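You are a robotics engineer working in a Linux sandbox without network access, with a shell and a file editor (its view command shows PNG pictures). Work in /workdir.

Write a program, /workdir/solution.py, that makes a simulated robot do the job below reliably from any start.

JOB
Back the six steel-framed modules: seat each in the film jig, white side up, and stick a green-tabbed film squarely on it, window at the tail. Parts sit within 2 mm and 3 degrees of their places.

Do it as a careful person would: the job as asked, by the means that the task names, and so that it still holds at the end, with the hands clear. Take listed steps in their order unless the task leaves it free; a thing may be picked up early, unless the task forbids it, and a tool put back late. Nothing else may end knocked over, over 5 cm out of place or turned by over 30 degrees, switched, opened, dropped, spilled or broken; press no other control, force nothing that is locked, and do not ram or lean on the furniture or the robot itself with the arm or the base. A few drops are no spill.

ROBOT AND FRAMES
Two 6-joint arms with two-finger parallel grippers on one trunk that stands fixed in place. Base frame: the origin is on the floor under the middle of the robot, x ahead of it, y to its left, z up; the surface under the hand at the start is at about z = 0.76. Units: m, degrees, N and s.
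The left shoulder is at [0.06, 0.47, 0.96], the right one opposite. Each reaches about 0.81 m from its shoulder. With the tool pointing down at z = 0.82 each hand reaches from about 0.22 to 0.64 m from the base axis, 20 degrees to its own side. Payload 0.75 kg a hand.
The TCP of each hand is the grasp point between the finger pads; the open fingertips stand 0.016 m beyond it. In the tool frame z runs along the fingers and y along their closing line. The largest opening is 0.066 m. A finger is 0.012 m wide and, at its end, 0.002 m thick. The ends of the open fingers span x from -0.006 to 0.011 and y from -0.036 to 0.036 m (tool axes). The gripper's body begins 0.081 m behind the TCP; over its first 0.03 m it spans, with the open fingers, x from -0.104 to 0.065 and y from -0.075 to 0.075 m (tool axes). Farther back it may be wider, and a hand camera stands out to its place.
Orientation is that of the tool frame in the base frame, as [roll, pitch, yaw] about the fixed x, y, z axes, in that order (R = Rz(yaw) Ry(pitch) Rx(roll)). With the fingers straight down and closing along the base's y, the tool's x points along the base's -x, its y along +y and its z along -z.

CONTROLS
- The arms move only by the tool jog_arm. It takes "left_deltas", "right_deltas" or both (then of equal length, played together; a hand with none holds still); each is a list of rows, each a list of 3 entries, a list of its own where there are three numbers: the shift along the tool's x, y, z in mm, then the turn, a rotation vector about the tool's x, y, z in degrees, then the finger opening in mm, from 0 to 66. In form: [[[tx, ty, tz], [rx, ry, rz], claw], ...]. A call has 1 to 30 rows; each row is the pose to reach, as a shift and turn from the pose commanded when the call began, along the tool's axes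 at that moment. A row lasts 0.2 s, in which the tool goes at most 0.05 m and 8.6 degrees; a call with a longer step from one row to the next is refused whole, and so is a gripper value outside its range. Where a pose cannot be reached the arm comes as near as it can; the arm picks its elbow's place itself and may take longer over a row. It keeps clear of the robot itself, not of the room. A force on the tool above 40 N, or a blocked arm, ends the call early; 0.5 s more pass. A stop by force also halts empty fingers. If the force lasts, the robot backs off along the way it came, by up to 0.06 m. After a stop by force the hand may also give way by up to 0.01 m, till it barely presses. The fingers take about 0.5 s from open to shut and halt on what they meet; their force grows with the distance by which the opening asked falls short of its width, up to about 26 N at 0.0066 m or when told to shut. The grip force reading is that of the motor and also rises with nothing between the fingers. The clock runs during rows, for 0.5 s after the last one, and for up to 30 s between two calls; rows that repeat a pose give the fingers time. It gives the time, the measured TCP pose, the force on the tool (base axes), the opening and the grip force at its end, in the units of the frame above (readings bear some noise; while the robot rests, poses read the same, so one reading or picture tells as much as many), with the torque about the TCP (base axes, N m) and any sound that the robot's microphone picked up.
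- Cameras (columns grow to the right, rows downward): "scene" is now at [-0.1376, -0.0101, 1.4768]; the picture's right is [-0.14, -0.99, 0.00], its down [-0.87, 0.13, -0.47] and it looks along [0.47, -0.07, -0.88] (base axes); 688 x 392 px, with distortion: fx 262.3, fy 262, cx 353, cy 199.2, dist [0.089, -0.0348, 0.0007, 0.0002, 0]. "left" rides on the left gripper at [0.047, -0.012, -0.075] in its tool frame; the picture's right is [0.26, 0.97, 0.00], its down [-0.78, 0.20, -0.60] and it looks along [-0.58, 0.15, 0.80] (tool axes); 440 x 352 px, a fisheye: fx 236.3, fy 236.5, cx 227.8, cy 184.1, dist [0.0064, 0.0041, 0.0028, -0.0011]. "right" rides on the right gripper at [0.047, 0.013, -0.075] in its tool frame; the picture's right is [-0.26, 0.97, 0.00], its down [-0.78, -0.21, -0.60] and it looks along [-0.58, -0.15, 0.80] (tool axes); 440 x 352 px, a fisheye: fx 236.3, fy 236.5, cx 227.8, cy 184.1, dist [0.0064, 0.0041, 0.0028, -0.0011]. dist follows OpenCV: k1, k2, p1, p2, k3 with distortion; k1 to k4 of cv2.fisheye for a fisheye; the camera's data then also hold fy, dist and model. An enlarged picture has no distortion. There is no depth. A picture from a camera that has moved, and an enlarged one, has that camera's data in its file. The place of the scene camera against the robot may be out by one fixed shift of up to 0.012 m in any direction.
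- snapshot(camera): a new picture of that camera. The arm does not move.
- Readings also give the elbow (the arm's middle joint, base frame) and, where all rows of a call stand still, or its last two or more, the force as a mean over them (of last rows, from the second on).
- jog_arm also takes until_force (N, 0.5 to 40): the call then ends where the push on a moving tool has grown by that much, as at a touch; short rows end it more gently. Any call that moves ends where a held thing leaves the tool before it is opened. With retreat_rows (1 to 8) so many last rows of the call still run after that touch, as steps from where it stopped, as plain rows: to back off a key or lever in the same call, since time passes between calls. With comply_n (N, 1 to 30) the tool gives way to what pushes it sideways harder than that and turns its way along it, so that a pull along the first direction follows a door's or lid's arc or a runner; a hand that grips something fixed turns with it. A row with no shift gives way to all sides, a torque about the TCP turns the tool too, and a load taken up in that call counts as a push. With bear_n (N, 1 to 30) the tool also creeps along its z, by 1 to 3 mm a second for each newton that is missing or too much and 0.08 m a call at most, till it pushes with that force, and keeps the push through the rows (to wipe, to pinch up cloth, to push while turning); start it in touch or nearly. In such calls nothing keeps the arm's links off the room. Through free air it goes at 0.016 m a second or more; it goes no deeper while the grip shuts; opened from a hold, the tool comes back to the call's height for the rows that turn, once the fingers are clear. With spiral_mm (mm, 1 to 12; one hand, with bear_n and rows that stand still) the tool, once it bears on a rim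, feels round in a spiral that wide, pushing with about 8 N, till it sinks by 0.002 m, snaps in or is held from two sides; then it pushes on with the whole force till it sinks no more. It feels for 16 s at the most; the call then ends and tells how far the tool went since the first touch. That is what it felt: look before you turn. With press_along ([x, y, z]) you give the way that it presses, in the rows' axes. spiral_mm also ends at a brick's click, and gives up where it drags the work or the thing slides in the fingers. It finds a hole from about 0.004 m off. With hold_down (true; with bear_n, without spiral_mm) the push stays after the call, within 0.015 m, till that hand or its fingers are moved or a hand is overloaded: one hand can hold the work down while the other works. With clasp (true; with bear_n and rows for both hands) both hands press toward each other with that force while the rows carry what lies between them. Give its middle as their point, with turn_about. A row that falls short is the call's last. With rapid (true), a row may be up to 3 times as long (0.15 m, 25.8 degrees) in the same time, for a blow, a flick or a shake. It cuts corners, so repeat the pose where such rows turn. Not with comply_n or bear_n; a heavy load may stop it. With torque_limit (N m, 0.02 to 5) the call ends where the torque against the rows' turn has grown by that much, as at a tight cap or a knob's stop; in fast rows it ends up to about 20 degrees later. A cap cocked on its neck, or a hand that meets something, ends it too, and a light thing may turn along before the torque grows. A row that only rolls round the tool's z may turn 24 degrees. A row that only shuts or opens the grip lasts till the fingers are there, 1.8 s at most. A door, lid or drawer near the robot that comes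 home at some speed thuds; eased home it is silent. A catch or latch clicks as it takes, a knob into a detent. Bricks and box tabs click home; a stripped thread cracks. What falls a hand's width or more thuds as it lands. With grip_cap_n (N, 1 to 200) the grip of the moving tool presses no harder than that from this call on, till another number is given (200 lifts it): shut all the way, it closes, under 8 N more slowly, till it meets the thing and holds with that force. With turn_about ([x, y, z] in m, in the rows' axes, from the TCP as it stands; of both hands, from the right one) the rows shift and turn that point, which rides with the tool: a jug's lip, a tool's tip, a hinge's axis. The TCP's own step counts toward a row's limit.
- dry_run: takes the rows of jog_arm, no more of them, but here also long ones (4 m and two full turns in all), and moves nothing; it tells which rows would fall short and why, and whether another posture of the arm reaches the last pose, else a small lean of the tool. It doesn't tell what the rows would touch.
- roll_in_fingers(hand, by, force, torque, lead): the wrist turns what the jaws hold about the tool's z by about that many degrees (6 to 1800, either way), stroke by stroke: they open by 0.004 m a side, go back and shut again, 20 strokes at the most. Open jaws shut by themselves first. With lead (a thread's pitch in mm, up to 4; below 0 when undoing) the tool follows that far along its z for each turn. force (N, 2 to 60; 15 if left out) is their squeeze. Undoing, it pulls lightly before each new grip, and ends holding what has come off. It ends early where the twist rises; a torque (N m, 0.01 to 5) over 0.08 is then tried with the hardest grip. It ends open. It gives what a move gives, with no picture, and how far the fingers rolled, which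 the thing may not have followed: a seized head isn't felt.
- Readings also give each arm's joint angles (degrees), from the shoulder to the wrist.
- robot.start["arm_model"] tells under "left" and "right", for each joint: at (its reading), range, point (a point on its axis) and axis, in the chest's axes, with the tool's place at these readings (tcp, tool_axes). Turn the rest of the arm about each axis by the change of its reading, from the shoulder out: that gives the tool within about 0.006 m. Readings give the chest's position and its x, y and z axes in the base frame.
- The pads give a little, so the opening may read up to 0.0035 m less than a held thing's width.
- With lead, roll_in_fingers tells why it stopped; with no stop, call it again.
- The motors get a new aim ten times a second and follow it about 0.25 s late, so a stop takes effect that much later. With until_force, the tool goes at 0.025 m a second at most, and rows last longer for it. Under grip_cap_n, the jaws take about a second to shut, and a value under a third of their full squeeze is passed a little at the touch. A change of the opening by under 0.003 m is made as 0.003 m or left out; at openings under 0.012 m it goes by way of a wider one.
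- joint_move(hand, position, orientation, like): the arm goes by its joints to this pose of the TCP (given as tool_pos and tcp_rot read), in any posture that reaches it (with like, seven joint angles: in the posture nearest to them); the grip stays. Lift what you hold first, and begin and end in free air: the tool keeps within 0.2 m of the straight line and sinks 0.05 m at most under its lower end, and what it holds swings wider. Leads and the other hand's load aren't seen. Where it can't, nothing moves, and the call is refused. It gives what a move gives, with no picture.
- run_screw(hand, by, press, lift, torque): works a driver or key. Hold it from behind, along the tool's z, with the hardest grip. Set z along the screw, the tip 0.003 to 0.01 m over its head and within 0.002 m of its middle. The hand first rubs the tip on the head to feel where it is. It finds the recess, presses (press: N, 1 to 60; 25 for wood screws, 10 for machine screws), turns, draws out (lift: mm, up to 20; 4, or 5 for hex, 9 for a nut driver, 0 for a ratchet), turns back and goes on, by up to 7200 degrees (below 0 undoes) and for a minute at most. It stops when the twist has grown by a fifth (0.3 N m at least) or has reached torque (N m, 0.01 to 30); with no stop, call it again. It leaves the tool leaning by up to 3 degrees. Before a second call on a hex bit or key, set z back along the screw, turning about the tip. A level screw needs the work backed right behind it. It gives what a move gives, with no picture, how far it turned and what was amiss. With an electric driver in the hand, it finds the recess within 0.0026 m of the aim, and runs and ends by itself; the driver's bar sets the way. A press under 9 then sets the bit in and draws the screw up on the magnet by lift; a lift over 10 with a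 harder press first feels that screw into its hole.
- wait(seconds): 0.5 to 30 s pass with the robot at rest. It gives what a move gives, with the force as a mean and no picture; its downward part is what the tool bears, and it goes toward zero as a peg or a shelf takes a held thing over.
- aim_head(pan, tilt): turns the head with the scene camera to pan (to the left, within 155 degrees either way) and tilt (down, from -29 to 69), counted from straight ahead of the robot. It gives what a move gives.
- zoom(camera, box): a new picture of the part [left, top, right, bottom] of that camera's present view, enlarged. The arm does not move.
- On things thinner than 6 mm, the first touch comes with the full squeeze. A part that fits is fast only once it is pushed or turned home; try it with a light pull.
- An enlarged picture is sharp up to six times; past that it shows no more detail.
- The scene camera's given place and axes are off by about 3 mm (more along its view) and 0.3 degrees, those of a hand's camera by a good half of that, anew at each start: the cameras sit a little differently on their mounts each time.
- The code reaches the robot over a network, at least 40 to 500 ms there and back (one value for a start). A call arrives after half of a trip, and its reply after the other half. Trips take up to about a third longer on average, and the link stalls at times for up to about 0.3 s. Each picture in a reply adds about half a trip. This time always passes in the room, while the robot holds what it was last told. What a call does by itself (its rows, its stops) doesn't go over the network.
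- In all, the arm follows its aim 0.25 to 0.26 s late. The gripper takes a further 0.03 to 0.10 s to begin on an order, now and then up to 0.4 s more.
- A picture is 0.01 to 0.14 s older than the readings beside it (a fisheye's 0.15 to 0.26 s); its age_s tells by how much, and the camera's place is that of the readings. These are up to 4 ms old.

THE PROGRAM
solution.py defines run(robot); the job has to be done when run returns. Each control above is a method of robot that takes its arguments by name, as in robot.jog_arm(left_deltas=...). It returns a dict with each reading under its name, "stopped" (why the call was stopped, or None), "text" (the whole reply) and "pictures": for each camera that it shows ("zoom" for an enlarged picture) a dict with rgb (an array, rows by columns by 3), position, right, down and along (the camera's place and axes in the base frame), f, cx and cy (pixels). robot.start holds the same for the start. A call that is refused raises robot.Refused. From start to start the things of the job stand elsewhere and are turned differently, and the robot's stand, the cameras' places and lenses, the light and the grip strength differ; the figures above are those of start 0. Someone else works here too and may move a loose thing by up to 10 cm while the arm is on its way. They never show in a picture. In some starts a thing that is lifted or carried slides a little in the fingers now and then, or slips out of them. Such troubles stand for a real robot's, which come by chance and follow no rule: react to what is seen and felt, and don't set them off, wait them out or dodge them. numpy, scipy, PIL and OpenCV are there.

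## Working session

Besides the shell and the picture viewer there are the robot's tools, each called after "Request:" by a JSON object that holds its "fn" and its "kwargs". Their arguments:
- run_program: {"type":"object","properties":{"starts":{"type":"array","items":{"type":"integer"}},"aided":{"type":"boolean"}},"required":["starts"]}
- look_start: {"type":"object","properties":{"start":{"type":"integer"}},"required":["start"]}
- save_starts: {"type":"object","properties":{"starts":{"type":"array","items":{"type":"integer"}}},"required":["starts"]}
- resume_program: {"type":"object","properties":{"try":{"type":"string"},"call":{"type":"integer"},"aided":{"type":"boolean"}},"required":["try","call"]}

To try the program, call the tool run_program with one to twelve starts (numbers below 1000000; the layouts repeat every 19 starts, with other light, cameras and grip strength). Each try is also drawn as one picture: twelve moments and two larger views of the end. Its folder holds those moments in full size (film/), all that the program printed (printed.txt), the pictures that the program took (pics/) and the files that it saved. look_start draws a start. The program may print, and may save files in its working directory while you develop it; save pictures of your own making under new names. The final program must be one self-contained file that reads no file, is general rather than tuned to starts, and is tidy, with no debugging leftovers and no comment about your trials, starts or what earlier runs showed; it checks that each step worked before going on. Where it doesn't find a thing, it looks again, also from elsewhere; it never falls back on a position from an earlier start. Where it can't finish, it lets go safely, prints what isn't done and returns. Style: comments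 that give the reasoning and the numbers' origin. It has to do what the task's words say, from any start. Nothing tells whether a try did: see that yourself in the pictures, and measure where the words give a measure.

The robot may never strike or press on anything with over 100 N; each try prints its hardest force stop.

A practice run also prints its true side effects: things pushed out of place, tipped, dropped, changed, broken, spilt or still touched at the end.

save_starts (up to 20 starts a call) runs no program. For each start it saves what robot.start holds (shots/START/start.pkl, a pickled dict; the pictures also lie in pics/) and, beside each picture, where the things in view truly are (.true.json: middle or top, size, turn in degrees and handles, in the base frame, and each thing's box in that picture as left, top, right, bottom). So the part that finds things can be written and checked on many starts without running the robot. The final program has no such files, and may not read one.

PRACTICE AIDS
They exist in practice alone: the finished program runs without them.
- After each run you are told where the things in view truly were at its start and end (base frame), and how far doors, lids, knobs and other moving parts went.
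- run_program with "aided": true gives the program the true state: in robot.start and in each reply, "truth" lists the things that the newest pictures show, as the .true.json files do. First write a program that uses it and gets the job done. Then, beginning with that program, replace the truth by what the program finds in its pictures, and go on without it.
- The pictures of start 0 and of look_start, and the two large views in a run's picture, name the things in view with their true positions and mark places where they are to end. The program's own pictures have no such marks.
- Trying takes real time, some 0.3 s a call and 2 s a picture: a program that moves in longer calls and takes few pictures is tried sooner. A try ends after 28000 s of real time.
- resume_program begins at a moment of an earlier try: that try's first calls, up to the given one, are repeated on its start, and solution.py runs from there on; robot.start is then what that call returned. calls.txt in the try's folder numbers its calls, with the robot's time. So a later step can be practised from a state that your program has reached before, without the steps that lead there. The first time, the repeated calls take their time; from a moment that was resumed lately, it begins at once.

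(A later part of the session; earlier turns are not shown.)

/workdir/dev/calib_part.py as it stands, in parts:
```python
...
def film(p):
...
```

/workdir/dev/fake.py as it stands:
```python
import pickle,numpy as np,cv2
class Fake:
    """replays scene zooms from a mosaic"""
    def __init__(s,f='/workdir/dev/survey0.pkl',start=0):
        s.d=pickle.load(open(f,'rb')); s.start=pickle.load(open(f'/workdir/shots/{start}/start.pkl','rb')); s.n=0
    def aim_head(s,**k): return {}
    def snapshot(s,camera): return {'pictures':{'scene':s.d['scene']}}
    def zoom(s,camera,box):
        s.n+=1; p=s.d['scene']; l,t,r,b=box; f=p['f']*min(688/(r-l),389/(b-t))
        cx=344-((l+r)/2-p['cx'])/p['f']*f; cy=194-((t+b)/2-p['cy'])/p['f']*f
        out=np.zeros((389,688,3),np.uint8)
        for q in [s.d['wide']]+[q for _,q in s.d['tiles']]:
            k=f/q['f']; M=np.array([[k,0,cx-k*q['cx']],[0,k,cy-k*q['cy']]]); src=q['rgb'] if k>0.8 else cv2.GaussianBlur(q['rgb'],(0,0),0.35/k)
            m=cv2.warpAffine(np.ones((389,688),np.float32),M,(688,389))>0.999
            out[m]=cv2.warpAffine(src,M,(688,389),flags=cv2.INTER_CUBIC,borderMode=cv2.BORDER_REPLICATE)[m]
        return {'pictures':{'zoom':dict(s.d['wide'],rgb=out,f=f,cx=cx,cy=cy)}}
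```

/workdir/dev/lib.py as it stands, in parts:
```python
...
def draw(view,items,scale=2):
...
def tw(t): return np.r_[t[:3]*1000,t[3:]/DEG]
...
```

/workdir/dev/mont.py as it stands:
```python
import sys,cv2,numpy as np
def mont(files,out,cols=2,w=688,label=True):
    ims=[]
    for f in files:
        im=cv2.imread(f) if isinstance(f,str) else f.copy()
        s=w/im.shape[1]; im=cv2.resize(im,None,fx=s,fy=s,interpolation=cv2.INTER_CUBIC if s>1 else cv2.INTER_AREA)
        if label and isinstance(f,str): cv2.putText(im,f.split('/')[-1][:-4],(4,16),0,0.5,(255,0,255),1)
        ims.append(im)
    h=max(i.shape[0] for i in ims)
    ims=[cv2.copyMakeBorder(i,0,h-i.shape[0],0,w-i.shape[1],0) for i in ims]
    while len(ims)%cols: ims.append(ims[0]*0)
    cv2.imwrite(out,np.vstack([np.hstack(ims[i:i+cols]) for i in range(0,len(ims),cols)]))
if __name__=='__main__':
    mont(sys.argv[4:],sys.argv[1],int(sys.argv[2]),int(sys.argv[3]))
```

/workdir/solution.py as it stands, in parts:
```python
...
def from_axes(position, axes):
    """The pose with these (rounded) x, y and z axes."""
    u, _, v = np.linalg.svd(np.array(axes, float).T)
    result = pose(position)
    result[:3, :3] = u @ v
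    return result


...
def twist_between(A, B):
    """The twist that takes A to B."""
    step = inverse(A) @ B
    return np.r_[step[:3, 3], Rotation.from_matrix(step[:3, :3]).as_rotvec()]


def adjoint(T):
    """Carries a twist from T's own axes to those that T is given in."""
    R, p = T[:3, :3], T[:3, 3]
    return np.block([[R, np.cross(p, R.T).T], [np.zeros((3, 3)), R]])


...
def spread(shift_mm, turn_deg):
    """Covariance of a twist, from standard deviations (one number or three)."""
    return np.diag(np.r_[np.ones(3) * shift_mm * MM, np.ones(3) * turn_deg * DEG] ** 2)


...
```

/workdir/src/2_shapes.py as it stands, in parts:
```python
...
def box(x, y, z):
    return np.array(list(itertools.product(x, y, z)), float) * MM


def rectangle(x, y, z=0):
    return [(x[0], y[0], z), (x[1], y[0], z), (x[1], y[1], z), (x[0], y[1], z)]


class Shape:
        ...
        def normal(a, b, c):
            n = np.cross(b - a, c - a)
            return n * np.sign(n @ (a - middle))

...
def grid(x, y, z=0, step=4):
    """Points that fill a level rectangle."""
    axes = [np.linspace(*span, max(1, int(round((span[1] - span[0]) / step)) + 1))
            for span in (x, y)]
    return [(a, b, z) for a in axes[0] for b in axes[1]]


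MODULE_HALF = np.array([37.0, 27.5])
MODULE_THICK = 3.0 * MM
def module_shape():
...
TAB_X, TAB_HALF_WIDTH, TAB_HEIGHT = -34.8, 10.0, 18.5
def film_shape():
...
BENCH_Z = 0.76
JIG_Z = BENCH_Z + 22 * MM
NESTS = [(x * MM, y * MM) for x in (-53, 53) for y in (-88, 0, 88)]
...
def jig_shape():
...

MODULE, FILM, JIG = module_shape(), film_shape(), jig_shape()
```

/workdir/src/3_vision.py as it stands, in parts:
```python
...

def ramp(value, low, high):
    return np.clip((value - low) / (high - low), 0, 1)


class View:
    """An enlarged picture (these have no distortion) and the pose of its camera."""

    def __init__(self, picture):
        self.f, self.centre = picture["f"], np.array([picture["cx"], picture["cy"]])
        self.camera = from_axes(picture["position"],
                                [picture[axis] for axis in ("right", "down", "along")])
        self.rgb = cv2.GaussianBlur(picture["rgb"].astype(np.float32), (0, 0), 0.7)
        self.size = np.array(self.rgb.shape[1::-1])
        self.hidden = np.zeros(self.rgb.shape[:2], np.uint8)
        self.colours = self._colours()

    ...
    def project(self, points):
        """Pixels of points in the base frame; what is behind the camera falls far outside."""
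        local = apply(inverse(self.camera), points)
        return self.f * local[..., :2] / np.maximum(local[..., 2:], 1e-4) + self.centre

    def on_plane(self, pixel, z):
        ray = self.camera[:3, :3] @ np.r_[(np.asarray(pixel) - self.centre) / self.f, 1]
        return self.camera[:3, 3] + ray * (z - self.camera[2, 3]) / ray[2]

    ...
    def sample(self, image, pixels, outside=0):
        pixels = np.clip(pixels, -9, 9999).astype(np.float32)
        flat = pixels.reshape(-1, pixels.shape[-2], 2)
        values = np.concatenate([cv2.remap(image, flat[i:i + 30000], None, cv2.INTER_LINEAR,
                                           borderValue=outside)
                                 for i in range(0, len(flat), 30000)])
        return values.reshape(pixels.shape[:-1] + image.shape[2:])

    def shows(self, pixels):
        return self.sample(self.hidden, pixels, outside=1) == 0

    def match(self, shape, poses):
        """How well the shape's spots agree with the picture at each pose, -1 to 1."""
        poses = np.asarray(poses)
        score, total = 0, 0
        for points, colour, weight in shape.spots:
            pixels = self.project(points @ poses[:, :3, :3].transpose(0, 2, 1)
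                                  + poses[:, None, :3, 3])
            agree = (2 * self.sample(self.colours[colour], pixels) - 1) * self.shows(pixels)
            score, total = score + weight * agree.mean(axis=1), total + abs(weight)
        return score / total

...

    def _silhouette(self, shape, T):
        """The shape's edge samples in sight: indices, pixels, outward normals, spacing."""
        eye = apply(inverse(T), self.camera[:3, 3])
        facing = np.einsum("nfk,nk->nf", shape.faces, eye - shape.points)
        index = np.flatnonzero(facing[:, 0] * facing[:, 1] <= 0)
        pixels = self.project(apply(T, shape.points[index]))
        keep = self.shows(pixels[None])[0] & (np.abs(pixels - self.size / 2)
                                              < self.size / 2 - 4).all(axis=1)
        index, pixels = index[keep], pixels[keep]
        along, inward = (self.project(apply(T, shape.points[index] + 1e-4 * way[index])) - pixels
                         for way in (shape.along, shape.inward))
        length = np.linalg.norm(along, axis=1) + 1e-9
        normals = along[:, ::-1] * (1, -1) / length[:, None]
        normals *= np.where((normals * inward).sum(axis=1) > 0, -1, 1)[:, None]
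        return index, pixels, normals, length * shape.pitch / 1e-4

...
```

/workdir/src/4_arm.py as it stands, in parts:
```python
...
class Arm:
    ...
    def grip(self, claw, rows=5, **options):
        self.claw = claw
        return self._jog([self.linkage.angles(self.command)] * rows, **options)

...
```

```bash
cd /workdir && mkdir -p old && cp src/*.py old/ && cat > src/1_geometry.py <<'E'
import heapq
import itertools

import cv2
import numpy as np
from scipy.spatial.transform import Rotation

MM = 0.001
DEG = np.pi / 180


class Trouble(Exception):
    """A step did not work. The job goes on from a fresh look at the bench."""


# ---------------------------------------------------------------- poses
# A pose is a 4 x 4 matrix; a twist is a small shift and turn in a pose's own axes.

def pose(position=(0, 0, 0), turn=(0, 0, 0)):
    """One pose, or one for each row of positions or rotation vectors."""
    position, turn = np.array(position, float), np.array(turn, float)
    result = np.zeros(np.broadcast(position, turn).shape[:-1] + (4, 4))
    result[..., :3, :3] = Rotation.from_rotvec(turn).as_matrix()
    result[..., :3, 3], result[..., 3, 3] = position, 1
    return result


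def level(position, yaw):
    return pose(position, (0, 0, yaw))


def from_axes(position, axes):
    """The pose with these (rounded) x, y and z axes."""
    u, _, v = np.linalg.svd(np.array(axes, float).T)
    result = pose(position)
    result[:3, :3] = u @ v
    return result


def inverse(T):
    return np.linalg.inv(T)


def apply(T, points):
    """Carries points by one pose, or by each of a row of poses."""
    shift = T[:3, 3] if T.ndim == 2 else T[:, None, :3, 3]
    return np.asarray(points, float) @ np.swapaxes(T[..., :3, :3], -1, -2) + shift


def twisted(T, twist):
    return T @ pose(twist[..., :3], twist[..., 3:])


def twist_between(A, B):
    """The twist that takes A to B."""
    step = inverse(A) @ B
    return np.concatenate([step[..., :3, 3],
                           Rotation.from_matrix(step[..., :3, :3]).as_rotvec()], axis=-1)


def turned_about(point_mm, turn):
    return pose(np.array(point_mm) * MM, turn) @ pose(-np.array(point_mm) * MM)


def adjoint(T):
    """Carries a twist from T's own axes to those that T is given in."""
    R, p = T[:3, :3], T[:3, 3]
    return np.block([[R, np.cross(p, R.T).T], [np.zeros((3, 3)), R]])


def raised(T, height):
    return pose(np.multiply.outer(height, (0, 0, 1))) @ T


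def yaw_of(T):
    return np.arctan2(T[1, 0], T[0, 0])


def tilt_of(T):
    return np.arccos(np.clip(T[2, 2], -1, 1))


def norm(vectors):
    return np.linalg.norm(vectors, axis=-1)


def apart(A, B):
    """The distance between two poses, seen from above."""
    return norm(A[..., :2, 3] - B[..., :2, 3])


def spread(shift_mm, turn_deg):
    """Covariance of a twist, from standard deviations (one number or three)."""
    return np.diag(np.r_[np.ones(3) * shift_mm * MM, np.ones(3) * turn_deg * DEG] ** 2)


E
python3 - <<'E'
s=open('/workdir/src/3_vision.py').read()
a=s.index('    def match(self'); b=s.index('    def _silhouette')
new='''    def share(self, colour, points):
        """How much of these points shows the colour."""
        return self.sample(self.colours[colour], self.project(points)).mean(axis=-1)

    def blobs(self, colour, z):
        """The middles of the colour's patches, taken to lie at this height."""
        mask = cv2.morphologyEx(((self.colours[colour] > 0.4) & (self.hidden == 0)).astype(np.uint8),
                                cv2.MORPH_OPEN, np.ones((3, 3), np.uint8))
        middles = cv2.connectedComponentsWithStats(mask)[3][1:]
        return [self.on_plane(pixel, z) for pixel in middles]

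    def match(self, shape, poses):
        """How well the shape's spots agree with the picture at each pose, -1 to 1."""
        score, total = 0, 0
        for points, colour, weight in shape.spots:
            pixels = self.project(apply(poses, points))
            agree = (2 * self.sample(self.colours[colour], pixels) - 1) * self.shows(pixels)
            score, total = score + weight * agree.mean(axis=1), total + abs(weight)
        return score / total

    def search(self, shape, guesses, covariance):
        """The best match among the guesses, improved by scattered tries of shrinking size."""
        best = guesses[self.match(shape, guesses).argmax()]
        for scale in (1, 1, 0.6, 0.6, 0.3):
            tries = twisted(best, scale * SCATTER * np.sqrt(np.diag(covariance)))
            best = tries[self.match(shape, tries).argmax()]
        return best

'''
s=s[:a]+new+s[b:]
s=s.replace('''def ramp(value''','''# A fixed cloud of 150 twists of unit spread; the first is none.
SCATTER = np.random.default_rng(0).normal(size=(150, 6)) * (np.arange(150) > 0)[:, None]


def ramp(value''')
s=s.replace('''class View:''','''def camera_of(picture):
    return from_axes(picture["position"], [picture[axis] for axis in ("right", "down", "along")])


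def window(picture, local):
    """The box of a camera's whole picture that holds these points, given in its own axes."""
    aside = norm(local[:, :2]) + 1e-9
    angle = np.arctan2(aside, local[:, 2])
    radius = angle if picture["model"] == "fisheye" else np.tan(np.minimum(angle, 1.0))
    radius = radius * (1 + picture["dist"][0] * radius ** 2 + picture["dist"][1] * radius ** 4)
    pixels = picture["f"] * local[:, :2] * (radius / aside)[:, None] + (picture["cx"], picture["cy"])
    size = np.array(picture["rgb"].shape[1::-1])
    low = np.clip(pixels.min(axis=0), 0, size - 40)
    return [int(v) for v in (*low, *np.clip(pixels.max(axis=0), low + 40, size))]


def shifts(T, reach, step, yaws=(0,)):
    """A grid of poses about T: level shifts, and turns about its own z."""
    steps = np.arange(-round(reach / step), round(reach / step) + 1) * step
    moves = pose([(x, y, 0) for x in steps for y in steps])
    return np.concatenate([moves @ T @ level((0, 0, 0), yaw * DEG) for yaw in yaws])


class View:''')
s=s.replace('''        self.camera = from_axes(picture["position"],
                                [picture[axis] for axis in ("right", "down", "along")])
''','''        self.camera = camera_of(picture)
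''')
open('/workdir/src/3_vision.py','w').write(s)
E
cat > src/5_survey.py <<'E'
# ---------------------------------------------------------------- the bench from above

class Part:
    """A module or a film. Its nest is set only once a hand's camera has seen it seated there."""

    def __init__(self, kind, T):
        self.kind, self.pose, self.nest = kind, T, None


def identify(view, kind, tab):
    """The pose of the part whose coloured tab shows at this point, or None.
    The tab fixes where it lies; every turn is tried, level and tipped by 18 degrees."""
    tips = [(0, 0, 0)] + [(18 * DEG * np.cos(a), 18 * DEG * np.sin(a), 0)
                          for a in np.arange(0, 360, 60) * DEG]
    guesses = np.array([shifts(pose(tab, (0, 0, yaw)), 4 * MM, 4 * MM) @ pose(turn=tip)
                        @ pose(-kind.tab) for yaw in np.arange(0, 360, 10) * DEG for tip in tips])
    scores = np.array([view.match(kind.shape, group).max() for group in guesses])
    found = []
    for group in guesses[np.argsort(-scores)[:6]]:
        start = view.search(kind.shape, group, spread((1.5, 1.5, 1), (3, 3, 3)))
        expected = level((*start[:2, 3], kind.usual_z), yaw_of(start))
        fit = view.fit(kind.shape, start, expected, spread((10, 10, 8), 15))
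        found.append((fit.share + view.match(kind.shape, fit.pose[None])[0], fit.pose))
    merit, T = max(found, key=lambda item: item[0])
    # The finished sample lies on a yellow card and is not part of the job.
    on_card = view.share("yellow", apply(T, ring(40, 31) * MM)) > 0.25
    return T if merit > 0.9 and not on_card else None


def parts_in(view, wanted):
    """The parts whose tabs show in the view at points that wanted(kind, point) accepts."""
    parts = []
    for kind in KINDS:
        for tab in view.blobs(kind.colour, kind.usual_z + kind.tab[2]):
            fresh = all(norm(apply(part.pose, kind.tab)[:2] - tab[:2]) > 18 * MM
                        for part in parts if part.kind is kind)
            T = identify(view, kind, tab) if fresh and wanted(kind, tab) else None
            if T is not None:
                parts.append(Part(kind, T))
    return parts


class Overview:
    """The head's camera. It is set right on the jig, which is level and of known height;
    the shift that remains is the same for all things, and the arms learn it."""

    # Middles of the close views, from the jig: first the row it stands in, then round about.
    TILE = np.array([0.26, 0.30])
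    TILES = [(0, 0), (0, 1), (0, -1), (0, 2), (0, -2), (1, 0), (1, 1), (1, -1),
             (-1, 0), (-1, 1), (-1, -1)]

    def __init__(self, robot):
        self.robot, self.correction = robot, np.eye(4)
        self.whole = self.jig = None
        self.tall = []

    def look(self, middle, half):
        corners = np.array(rectangle(*np.transpose([middle - half, middle + half]), JIG_Z))
        frame = window(self.whole, apply(inverse(camera_of(self.whole)), corners))
        view = View(self.robot.zoom(camera="scene", box=frame)["pictures"]["zoom"])
        view.camera = self.correction @ view.camera
        return view

    def find_jig(self):
        """Looks ahead, then to either side; 50 degrees down meets the bench at arm's length."""
        for pan in (0, 30, -30):
            self.robot.aim_head(pan=pan, tilt=50)
            self.whole = self.robot.snapshot(camera="scene")["pictures"]["scene"]
            middle = 0.5 * np.array([np.cos(pan * DEG), np.sin(pan * DEG)])
            wide = self.look(middle, np.array([0.3, 0.5]))
            # Each orange patch may be a pedestal, and the jig's middle is near one.
            guesses = [level(point, yaw) @ pose((-x, -y, 0))
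                       for point in wide.blobs("orange", JIG_Z - 3 * MM) for x, y in NESTS[:2]
                       for yaw in np.arange(0, 360, 10) * DEG]
            if not guesses:
                continue
            rough = wide.search(JIG, raised(np.array(guesses), 3 * MM), spread((3, 3, 0), (0, 0, 2)))
            view = self.look(rough[:2, 3], np.array([0.14, 0.17]))
            rough = view.search(JIG, shifts(rough, 8 * MM, 2 * MM, (0, 180)),
                                spread((1, 1, 0), (0, 0, 1)))
            fit = view.fit(JIG, rough, rough, spread(15, (0.3, 0.3, 3)))
            if fit.share > 0.5:
                self.jig = level((*fit.pose[:2, 3], JIG_Z), yaw_of(fit.pose))
                self.correction = self.jig @ inverse(fit.pose)
                # The gel stick stands upright behind the row, its blue band 85 mm over the bench.
                self.tall = [point for point in wide.blobs("blue", BENCH_Z + 85 * MM)
                             if point[0] > self.jig[0, 3] + 0.1]
                return True
        return False

    def find_parts(self, skipped, enough):
        """Searches tile by tile till enough(parts) holds. Tabs at the skipped points are known."""
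        parts, views = [], []
        for tile in self.TILES:
            middle = self.jig[:2, 3] + tile * self.TILE

            def wanted(kind, tab):
                return ((np.abs(tab[:2] - middle) <= self.TILE / 2 + 5 * MM).all()
                        and all(norm(tab[:2] - point[:2]) > 18 * MM for point in skipped(kind, parts)))

            # A part reaches 80 mm from its tab.
            views.append(self.look(middle, self.TILE / 2 + 80 * MM))
            parts += parts_in(views[-1], wanted)
            if enough(parts):
                break
        return parts, views


E
python3 - <<'E'
s=open('/workdir/src/2_shapes.py').read()
s=s.replace('''MODULE, FILM, JIG = module_shape(), film_shape(), jig_shape()
''','''JIG = jig_shape()


class Kind:
    """What sets modules and films apart: looks, the solids they take up, and the grip."""

    def __init__(self, name, shape, colour, tab_mm, usual_z, solids):
        self.name, self.shape, self.colour, self.usual_z = name, shape, colour, usual_z
        self.tab, self.solids = np.array(tab_mm) * MM, solids


MODULE = Kind("module", module_shape(), "blue", (-29.5, -34, -2.7), BENCH_Z + 20 * MM,
              [box((-37, 37), (-27.5, 27.5), (-3, 0)), box((-37, -22), (-40, -27), (-3, -2)),
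               box((37, 57), (-22, 10), (-3, -1))])
FILM = Kind("film", film_shape(), "green", (-33.5, 0, 7), BENCH_Z + 14 * MM,
            [box((-36.5, 36.5), (-27, 27), (0, 0.2)), box((-36, -34), (-10, 10), (0, TAB_HEIGHT))])
KINDS = (MODULE, FILM)

''')
s=s.replace('''MODULE_HALF = np''','''def ring(x, y, z=0, step=4):
    """Points along the rim of a level rectangle with these half sizes."""
    return np.array([p for p in grid((-x, x), (-y, y), z, step)
                     if abs(p[0]) == x or abs(p[1]) == y])


MODULE_HALF = np''')
open('/workdir/src/2_shapes.py','w').write(s)
E
cat > dev/t2.py <<'E'
import sys,time; sys.path.insert(0,'/workdir/dev')
from lib import *
from fake import Fake
F=Fake(); O=Overview(F); t=time.time(); print(O.find_jig(),time.time()-t,O.jig[:3,3]*1000,yaw_of(O.jig)/DEG,tw(twist_between(np.eye(4),O.correction)),O.tall)
_fit=View.fit
t=time.time()
parts,views=O.find_parts(lambda k,ps:[apply(p.pose,k.tab) for p in ps if p.kind is k],lambda ps:len(ps)>=12); print(time.time()-t,F.n)
tr=[x for x in F.d['truth'] if x['name'] in('steel-framed module','green-tabbed film')]
for p in parts:
    c=apply(p.pose,np.array((10,-6,-1.5) if p.kind is MODULE else (0,0,9.3))*MM); x=min(tr,key=lambda x:norm(np.array(x['centre'])-c))
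    v=min(views,key=lambda v:norm(v.project(c)-v.size/2)); f=v.fit(p.kind.shape,p.pose,p.pose,spread(1,1),3)
    print(p.kind.name,(c-x['centre'])*1000,round((yaw_of(p.pose)/DEG-x['yaw']+180)%360-180,1),round(tilt_of(p.pose)/DEG,1),x['tilt'],'share',round(f.share,2),'match',v.match(p.kind.shape,p.pose[None]))
mont([draw(v,[(p.kind.shape,p.pose) for p in parts]) for v in views],'/workdir/v/a.png',2,900)
E
python3 dev/t2.py
```

```text
True 0.4392836093902588 [414.18 -56.06 782.  ] -0.011280223614069418 [-1.23  4.03  2.24  0.3   0.09  0.  ] [array([ 0.7 , -0.48,  0.84]), array([0.58, 0.1 , 0.84])]
2.717304229736328 5
film [ 3.05 -5.9   0.6 ] 0.1 4.4 5 share 0.76 match [0.86]
module [ 4.02 -5.68 -1.82] -0.4 0.5 0 share 0.89 match [0.76]
module [ 5.22 -4.89 -2.17] -0.1 0.4 0 share 0.9 match [0.82]
module [ 4.43 -5.5  -1.84] -0.0 0.3 0 share 0.91 match [0.96]
module [ 3.49 -6.06 -0.27] -0.4 0.6 0 share 0.9 match [1.]
module [ 2.59 -6.25  1.19] 0.2 0.5 0 share 0.85 match [1.]
module [ 5.12 -4.5  -3.34] 0.1 1.2 0 share 0.98 match [0.99]
film [ 3.5  -6.56  0.07] 0.2 1.3 1 share 0.61 match [0.66]
film [-1.82 -2.16  5.93] 0.1 9.9 10 share 0.72 match [0.91]
film [ 3.1  -6.2  -0.25] -0.0 0.0 0 share 0.84 match [0.97]
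film [ 3.41 -6.17 -0.02] -0.1 0.5 0 share 0.8 match [0.76]
film [ 3.59 -6.34 -0.62] -0.1 0.2 0 share 0.83 match [0.99]
```

```bash
cd /workdir && sed -n 1,49p dev/exp6.py; grep -n -i -E "press|force" runs/013_start0/printed.txt | head -20
```

```text
def run(robot):
    L,R=setup(robot); A=L
    A.travel(hold((357,38,850),0,0)); see(A,JIG,J,spread(.1,.05),'jig',0.02)
    M=level((0.351-0.010,0.158+0.005,0.78),5*DEG); g=grasp((2,0,-6),0,0)
    A.travel(raised(M@g,0.04)); M=see(A,MODULE,M,spread((3,3,.5),(.3,.3,2)),'mod')
    go(A,raised(M@g,0.014)); M=see(A,MODULE,M,spread((1,1,.5),(.3,.3,1)),'mod')
    go(A,M@g,'grasp',within_mm=1); G=inverse(A.pose)@M
    A.grip(45); print(A.opening,A.reply['left_grip_force'],A.reply['left_force']); G=both(A,MODULE,G,'closed')
    A.line(raised(A.pose,0.025)); G=both(A,MODULE,G,'lifted')
    Nn=J@pose((-0.053,0.088,MODULE_THICK))
    A.travel(raised(Nn,0.025)@inverse(G)); go(A,raised(Nn,0.011)@inverse(G)); G=both(A,MODULE,G,'hover')
    go(A,raised(Nn,0.010)@inverse(G),within_mm=0.8); A.line(raised(Nn,0.000)@inverse(G),pace_mm=3); print('  part',pp(A.pose@G)); G=both(A,MODULE,G,'down')
    A.grip(64); A.line(raised(A.pose,0.03)); see(A,MODULE,Nn,spread(1,1),'seated',0.004); print(truth(robot.wait(seconds=0.5),'module'))
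    A.travel(pose((0.3,0.45,1.03))@DOWN)
    A=R
    A.travel(hold((357,-138,850),0,0)); see(A,JIG,J,spread(.1,.05),'jig',0.02)
    Fm=level((0.374,-0.322,0.7745),0); g=grasp((TAB_X,0,6),-90*DEG,25*DEG); A.claw=20
    print(A.angles_for(Fm@g)/DEG)
    A.travel(raised(Fm@g,0.04)); Fm=see(A,FILM,Fm,spread((3,3,.5),(.3,.3,2)),'film')
    go(A,raised(Fm@g,0.018)); Fm=see(A,FILM,Fm,spread((1,1,.5),(.3,.3,1)),'film')
    go(A,Fm@g,'grasp',within_mm=1); G=inverse(A.pose)@Fm
    A.grip(0); print(A.opening,A.reply['right_grip_force'],A.reply['right_force']); G=both(A,FILM,G,'closed')
    A.line(raised(A.pose,0.035)); G=both(A,FILM,G,'lifted')
    A.travel(raised(Nn,0.025)@inverse(G)); go(A,raised(Nn,0.011)@inverse(G)); G=both(A,FILM,G,'hover')
    go(A,raised(Nn,0.008)@inverse(G),within_mm=0.8); A.line(raised(Nn,0.000)@inverse(G),pace_mm=3); print('  part',pp(A.pose@G)); G=both(A,FILM,G,'down')
    A.grip(14); A.line(raised(A.pose,0.03)); see(A,FILM,Nn,spread(1,1),'laid',0.004); print(truth(robot.wait(seconds=0.5),'film'))
    def rep(name):
        v=A.robot.zoom(camera='right',box=[100,0,400,300]); r=robot.wait(seconds=0.5)
        print(name,[(t['name'][:5],t['centre'],t['tilt']) for t in r['truth'] if abs(t['centre'][0]-0.36)<0.06 and abs(t['centre'][1]-0.035)<0.05])
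    KK=np.array([150,170,150,60,60,60.])
    def offset(F):
        q=A.linkage.angles(A.reading); w=np.r_[A.reading[:3,:3].T@F,0,0,0]; w[3:]=np.cross(TIP,w[:3])
        return A.linkage.jacobian(q).T@w/KK
    def pull(name):
        A.grip(14); A.line(raised(Nn@g,0.025)); go(A,Nn@g,within_mm=1); A.grip(0); A.line(raised(A.pose,0.012),pace_mm=3); rep(name)
        A.line(raised(A.pose,-0.012),pace_mm=3); A.grip(14); A.line(raised(A.pose,0.025))
    P=Nn@grasp((-2,0,1.5),-90*DEG,25*DEG)
    for f in(8,14,20,28):
        A.line(raised(P,0.03)); A.grip(0); go(A,raised(P,0.008),within_mm=1); A.line(raised(P,0.003),pace_mm=2); f0=A.reply['right_force']; A.line(raised(P,-0.001),pace_mm=2,learn=False)
        c=A.linkage.angles(A.command); d=offset(np.array([0,0,-f])); p0=A.pose
        A._jog([c+d*t for t in [.25,.5,.75]+[1]*10]); print('press',f,d/DEG,tw(twist_between(P,p0))[:3],tw(twist_between(P,A.pose)),f0,A.reply['right_mean force'],[l for l in A.reply['text'].split('\n') if 'sound' in l or 'hear' in l])
        A._jog([c+d*.5,c]); A.line(raised(P,0.03)); pull('after %d'%f)
    rng=np.random.default_rng(0)
    for P in [J@grasp((-53,-88,3),-90*DEG,0),J@grasp((53,0,4),-90*DEG,42*DEG),J@grasp((53,0,4),0,-40*DEG)]:
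        A.line(raised(A.pose,0.02)); A.claw=0; A.travel(raised(P,0.04)); go(A,raised(P,0.005)); A.line(raised(P,-0.004),pace_mm=2,learn=False); c=A.linkage.angles(A.command); devlog('mark')
        for k in range(14):
            d=offset(np.array([0,0,-16.]))+rng.normal(size=6)*np.array([.4,.5,.4,.6,.6,.3])*DEG
            A._jog([c+d]*4)
        print(tw(twist_between(P,A.pose)),A.reply['right_mean force']); devlog('end'); A._jog([c]*2); A.line(raised(P,0.03))
33:press 8 [-0.   -1.57  1.01 -0.41  0.4   0.  ] [ 0.96  0.7  -0.64] [ 0.53  0.96 -0.33 -0.08  0.43  0.12] [-4.7, -5.8, 2.7] [1.72, 1.75, 18.23] []
37:press 14 [ 0.   -2.74  1.76 -0.74  0.68  0.  ] [ 0.73 -1.   -0.84] [ 0.91 -0.17 -0.02  0.02  0.63  0.11] [0.2, -0.1, 3.1] [0.23, 1.83, 26.62] []
41:   STOP stopped in row 6 (right hand): the force on the tool passed its limit at 47 N (the readings are from after the stop); the commanded pose is now the measured one
42:press 20 [ 0.   -3.92  2.52 -1.04  0.99  0.  ] [ 1.47 -0.02 -0.9 ] [ 1.09  0.26 -0.84 -0.03  0.44  0.21] [0.3, 1.0, 2.8] [3.63, 4.24, 37.05] []
```

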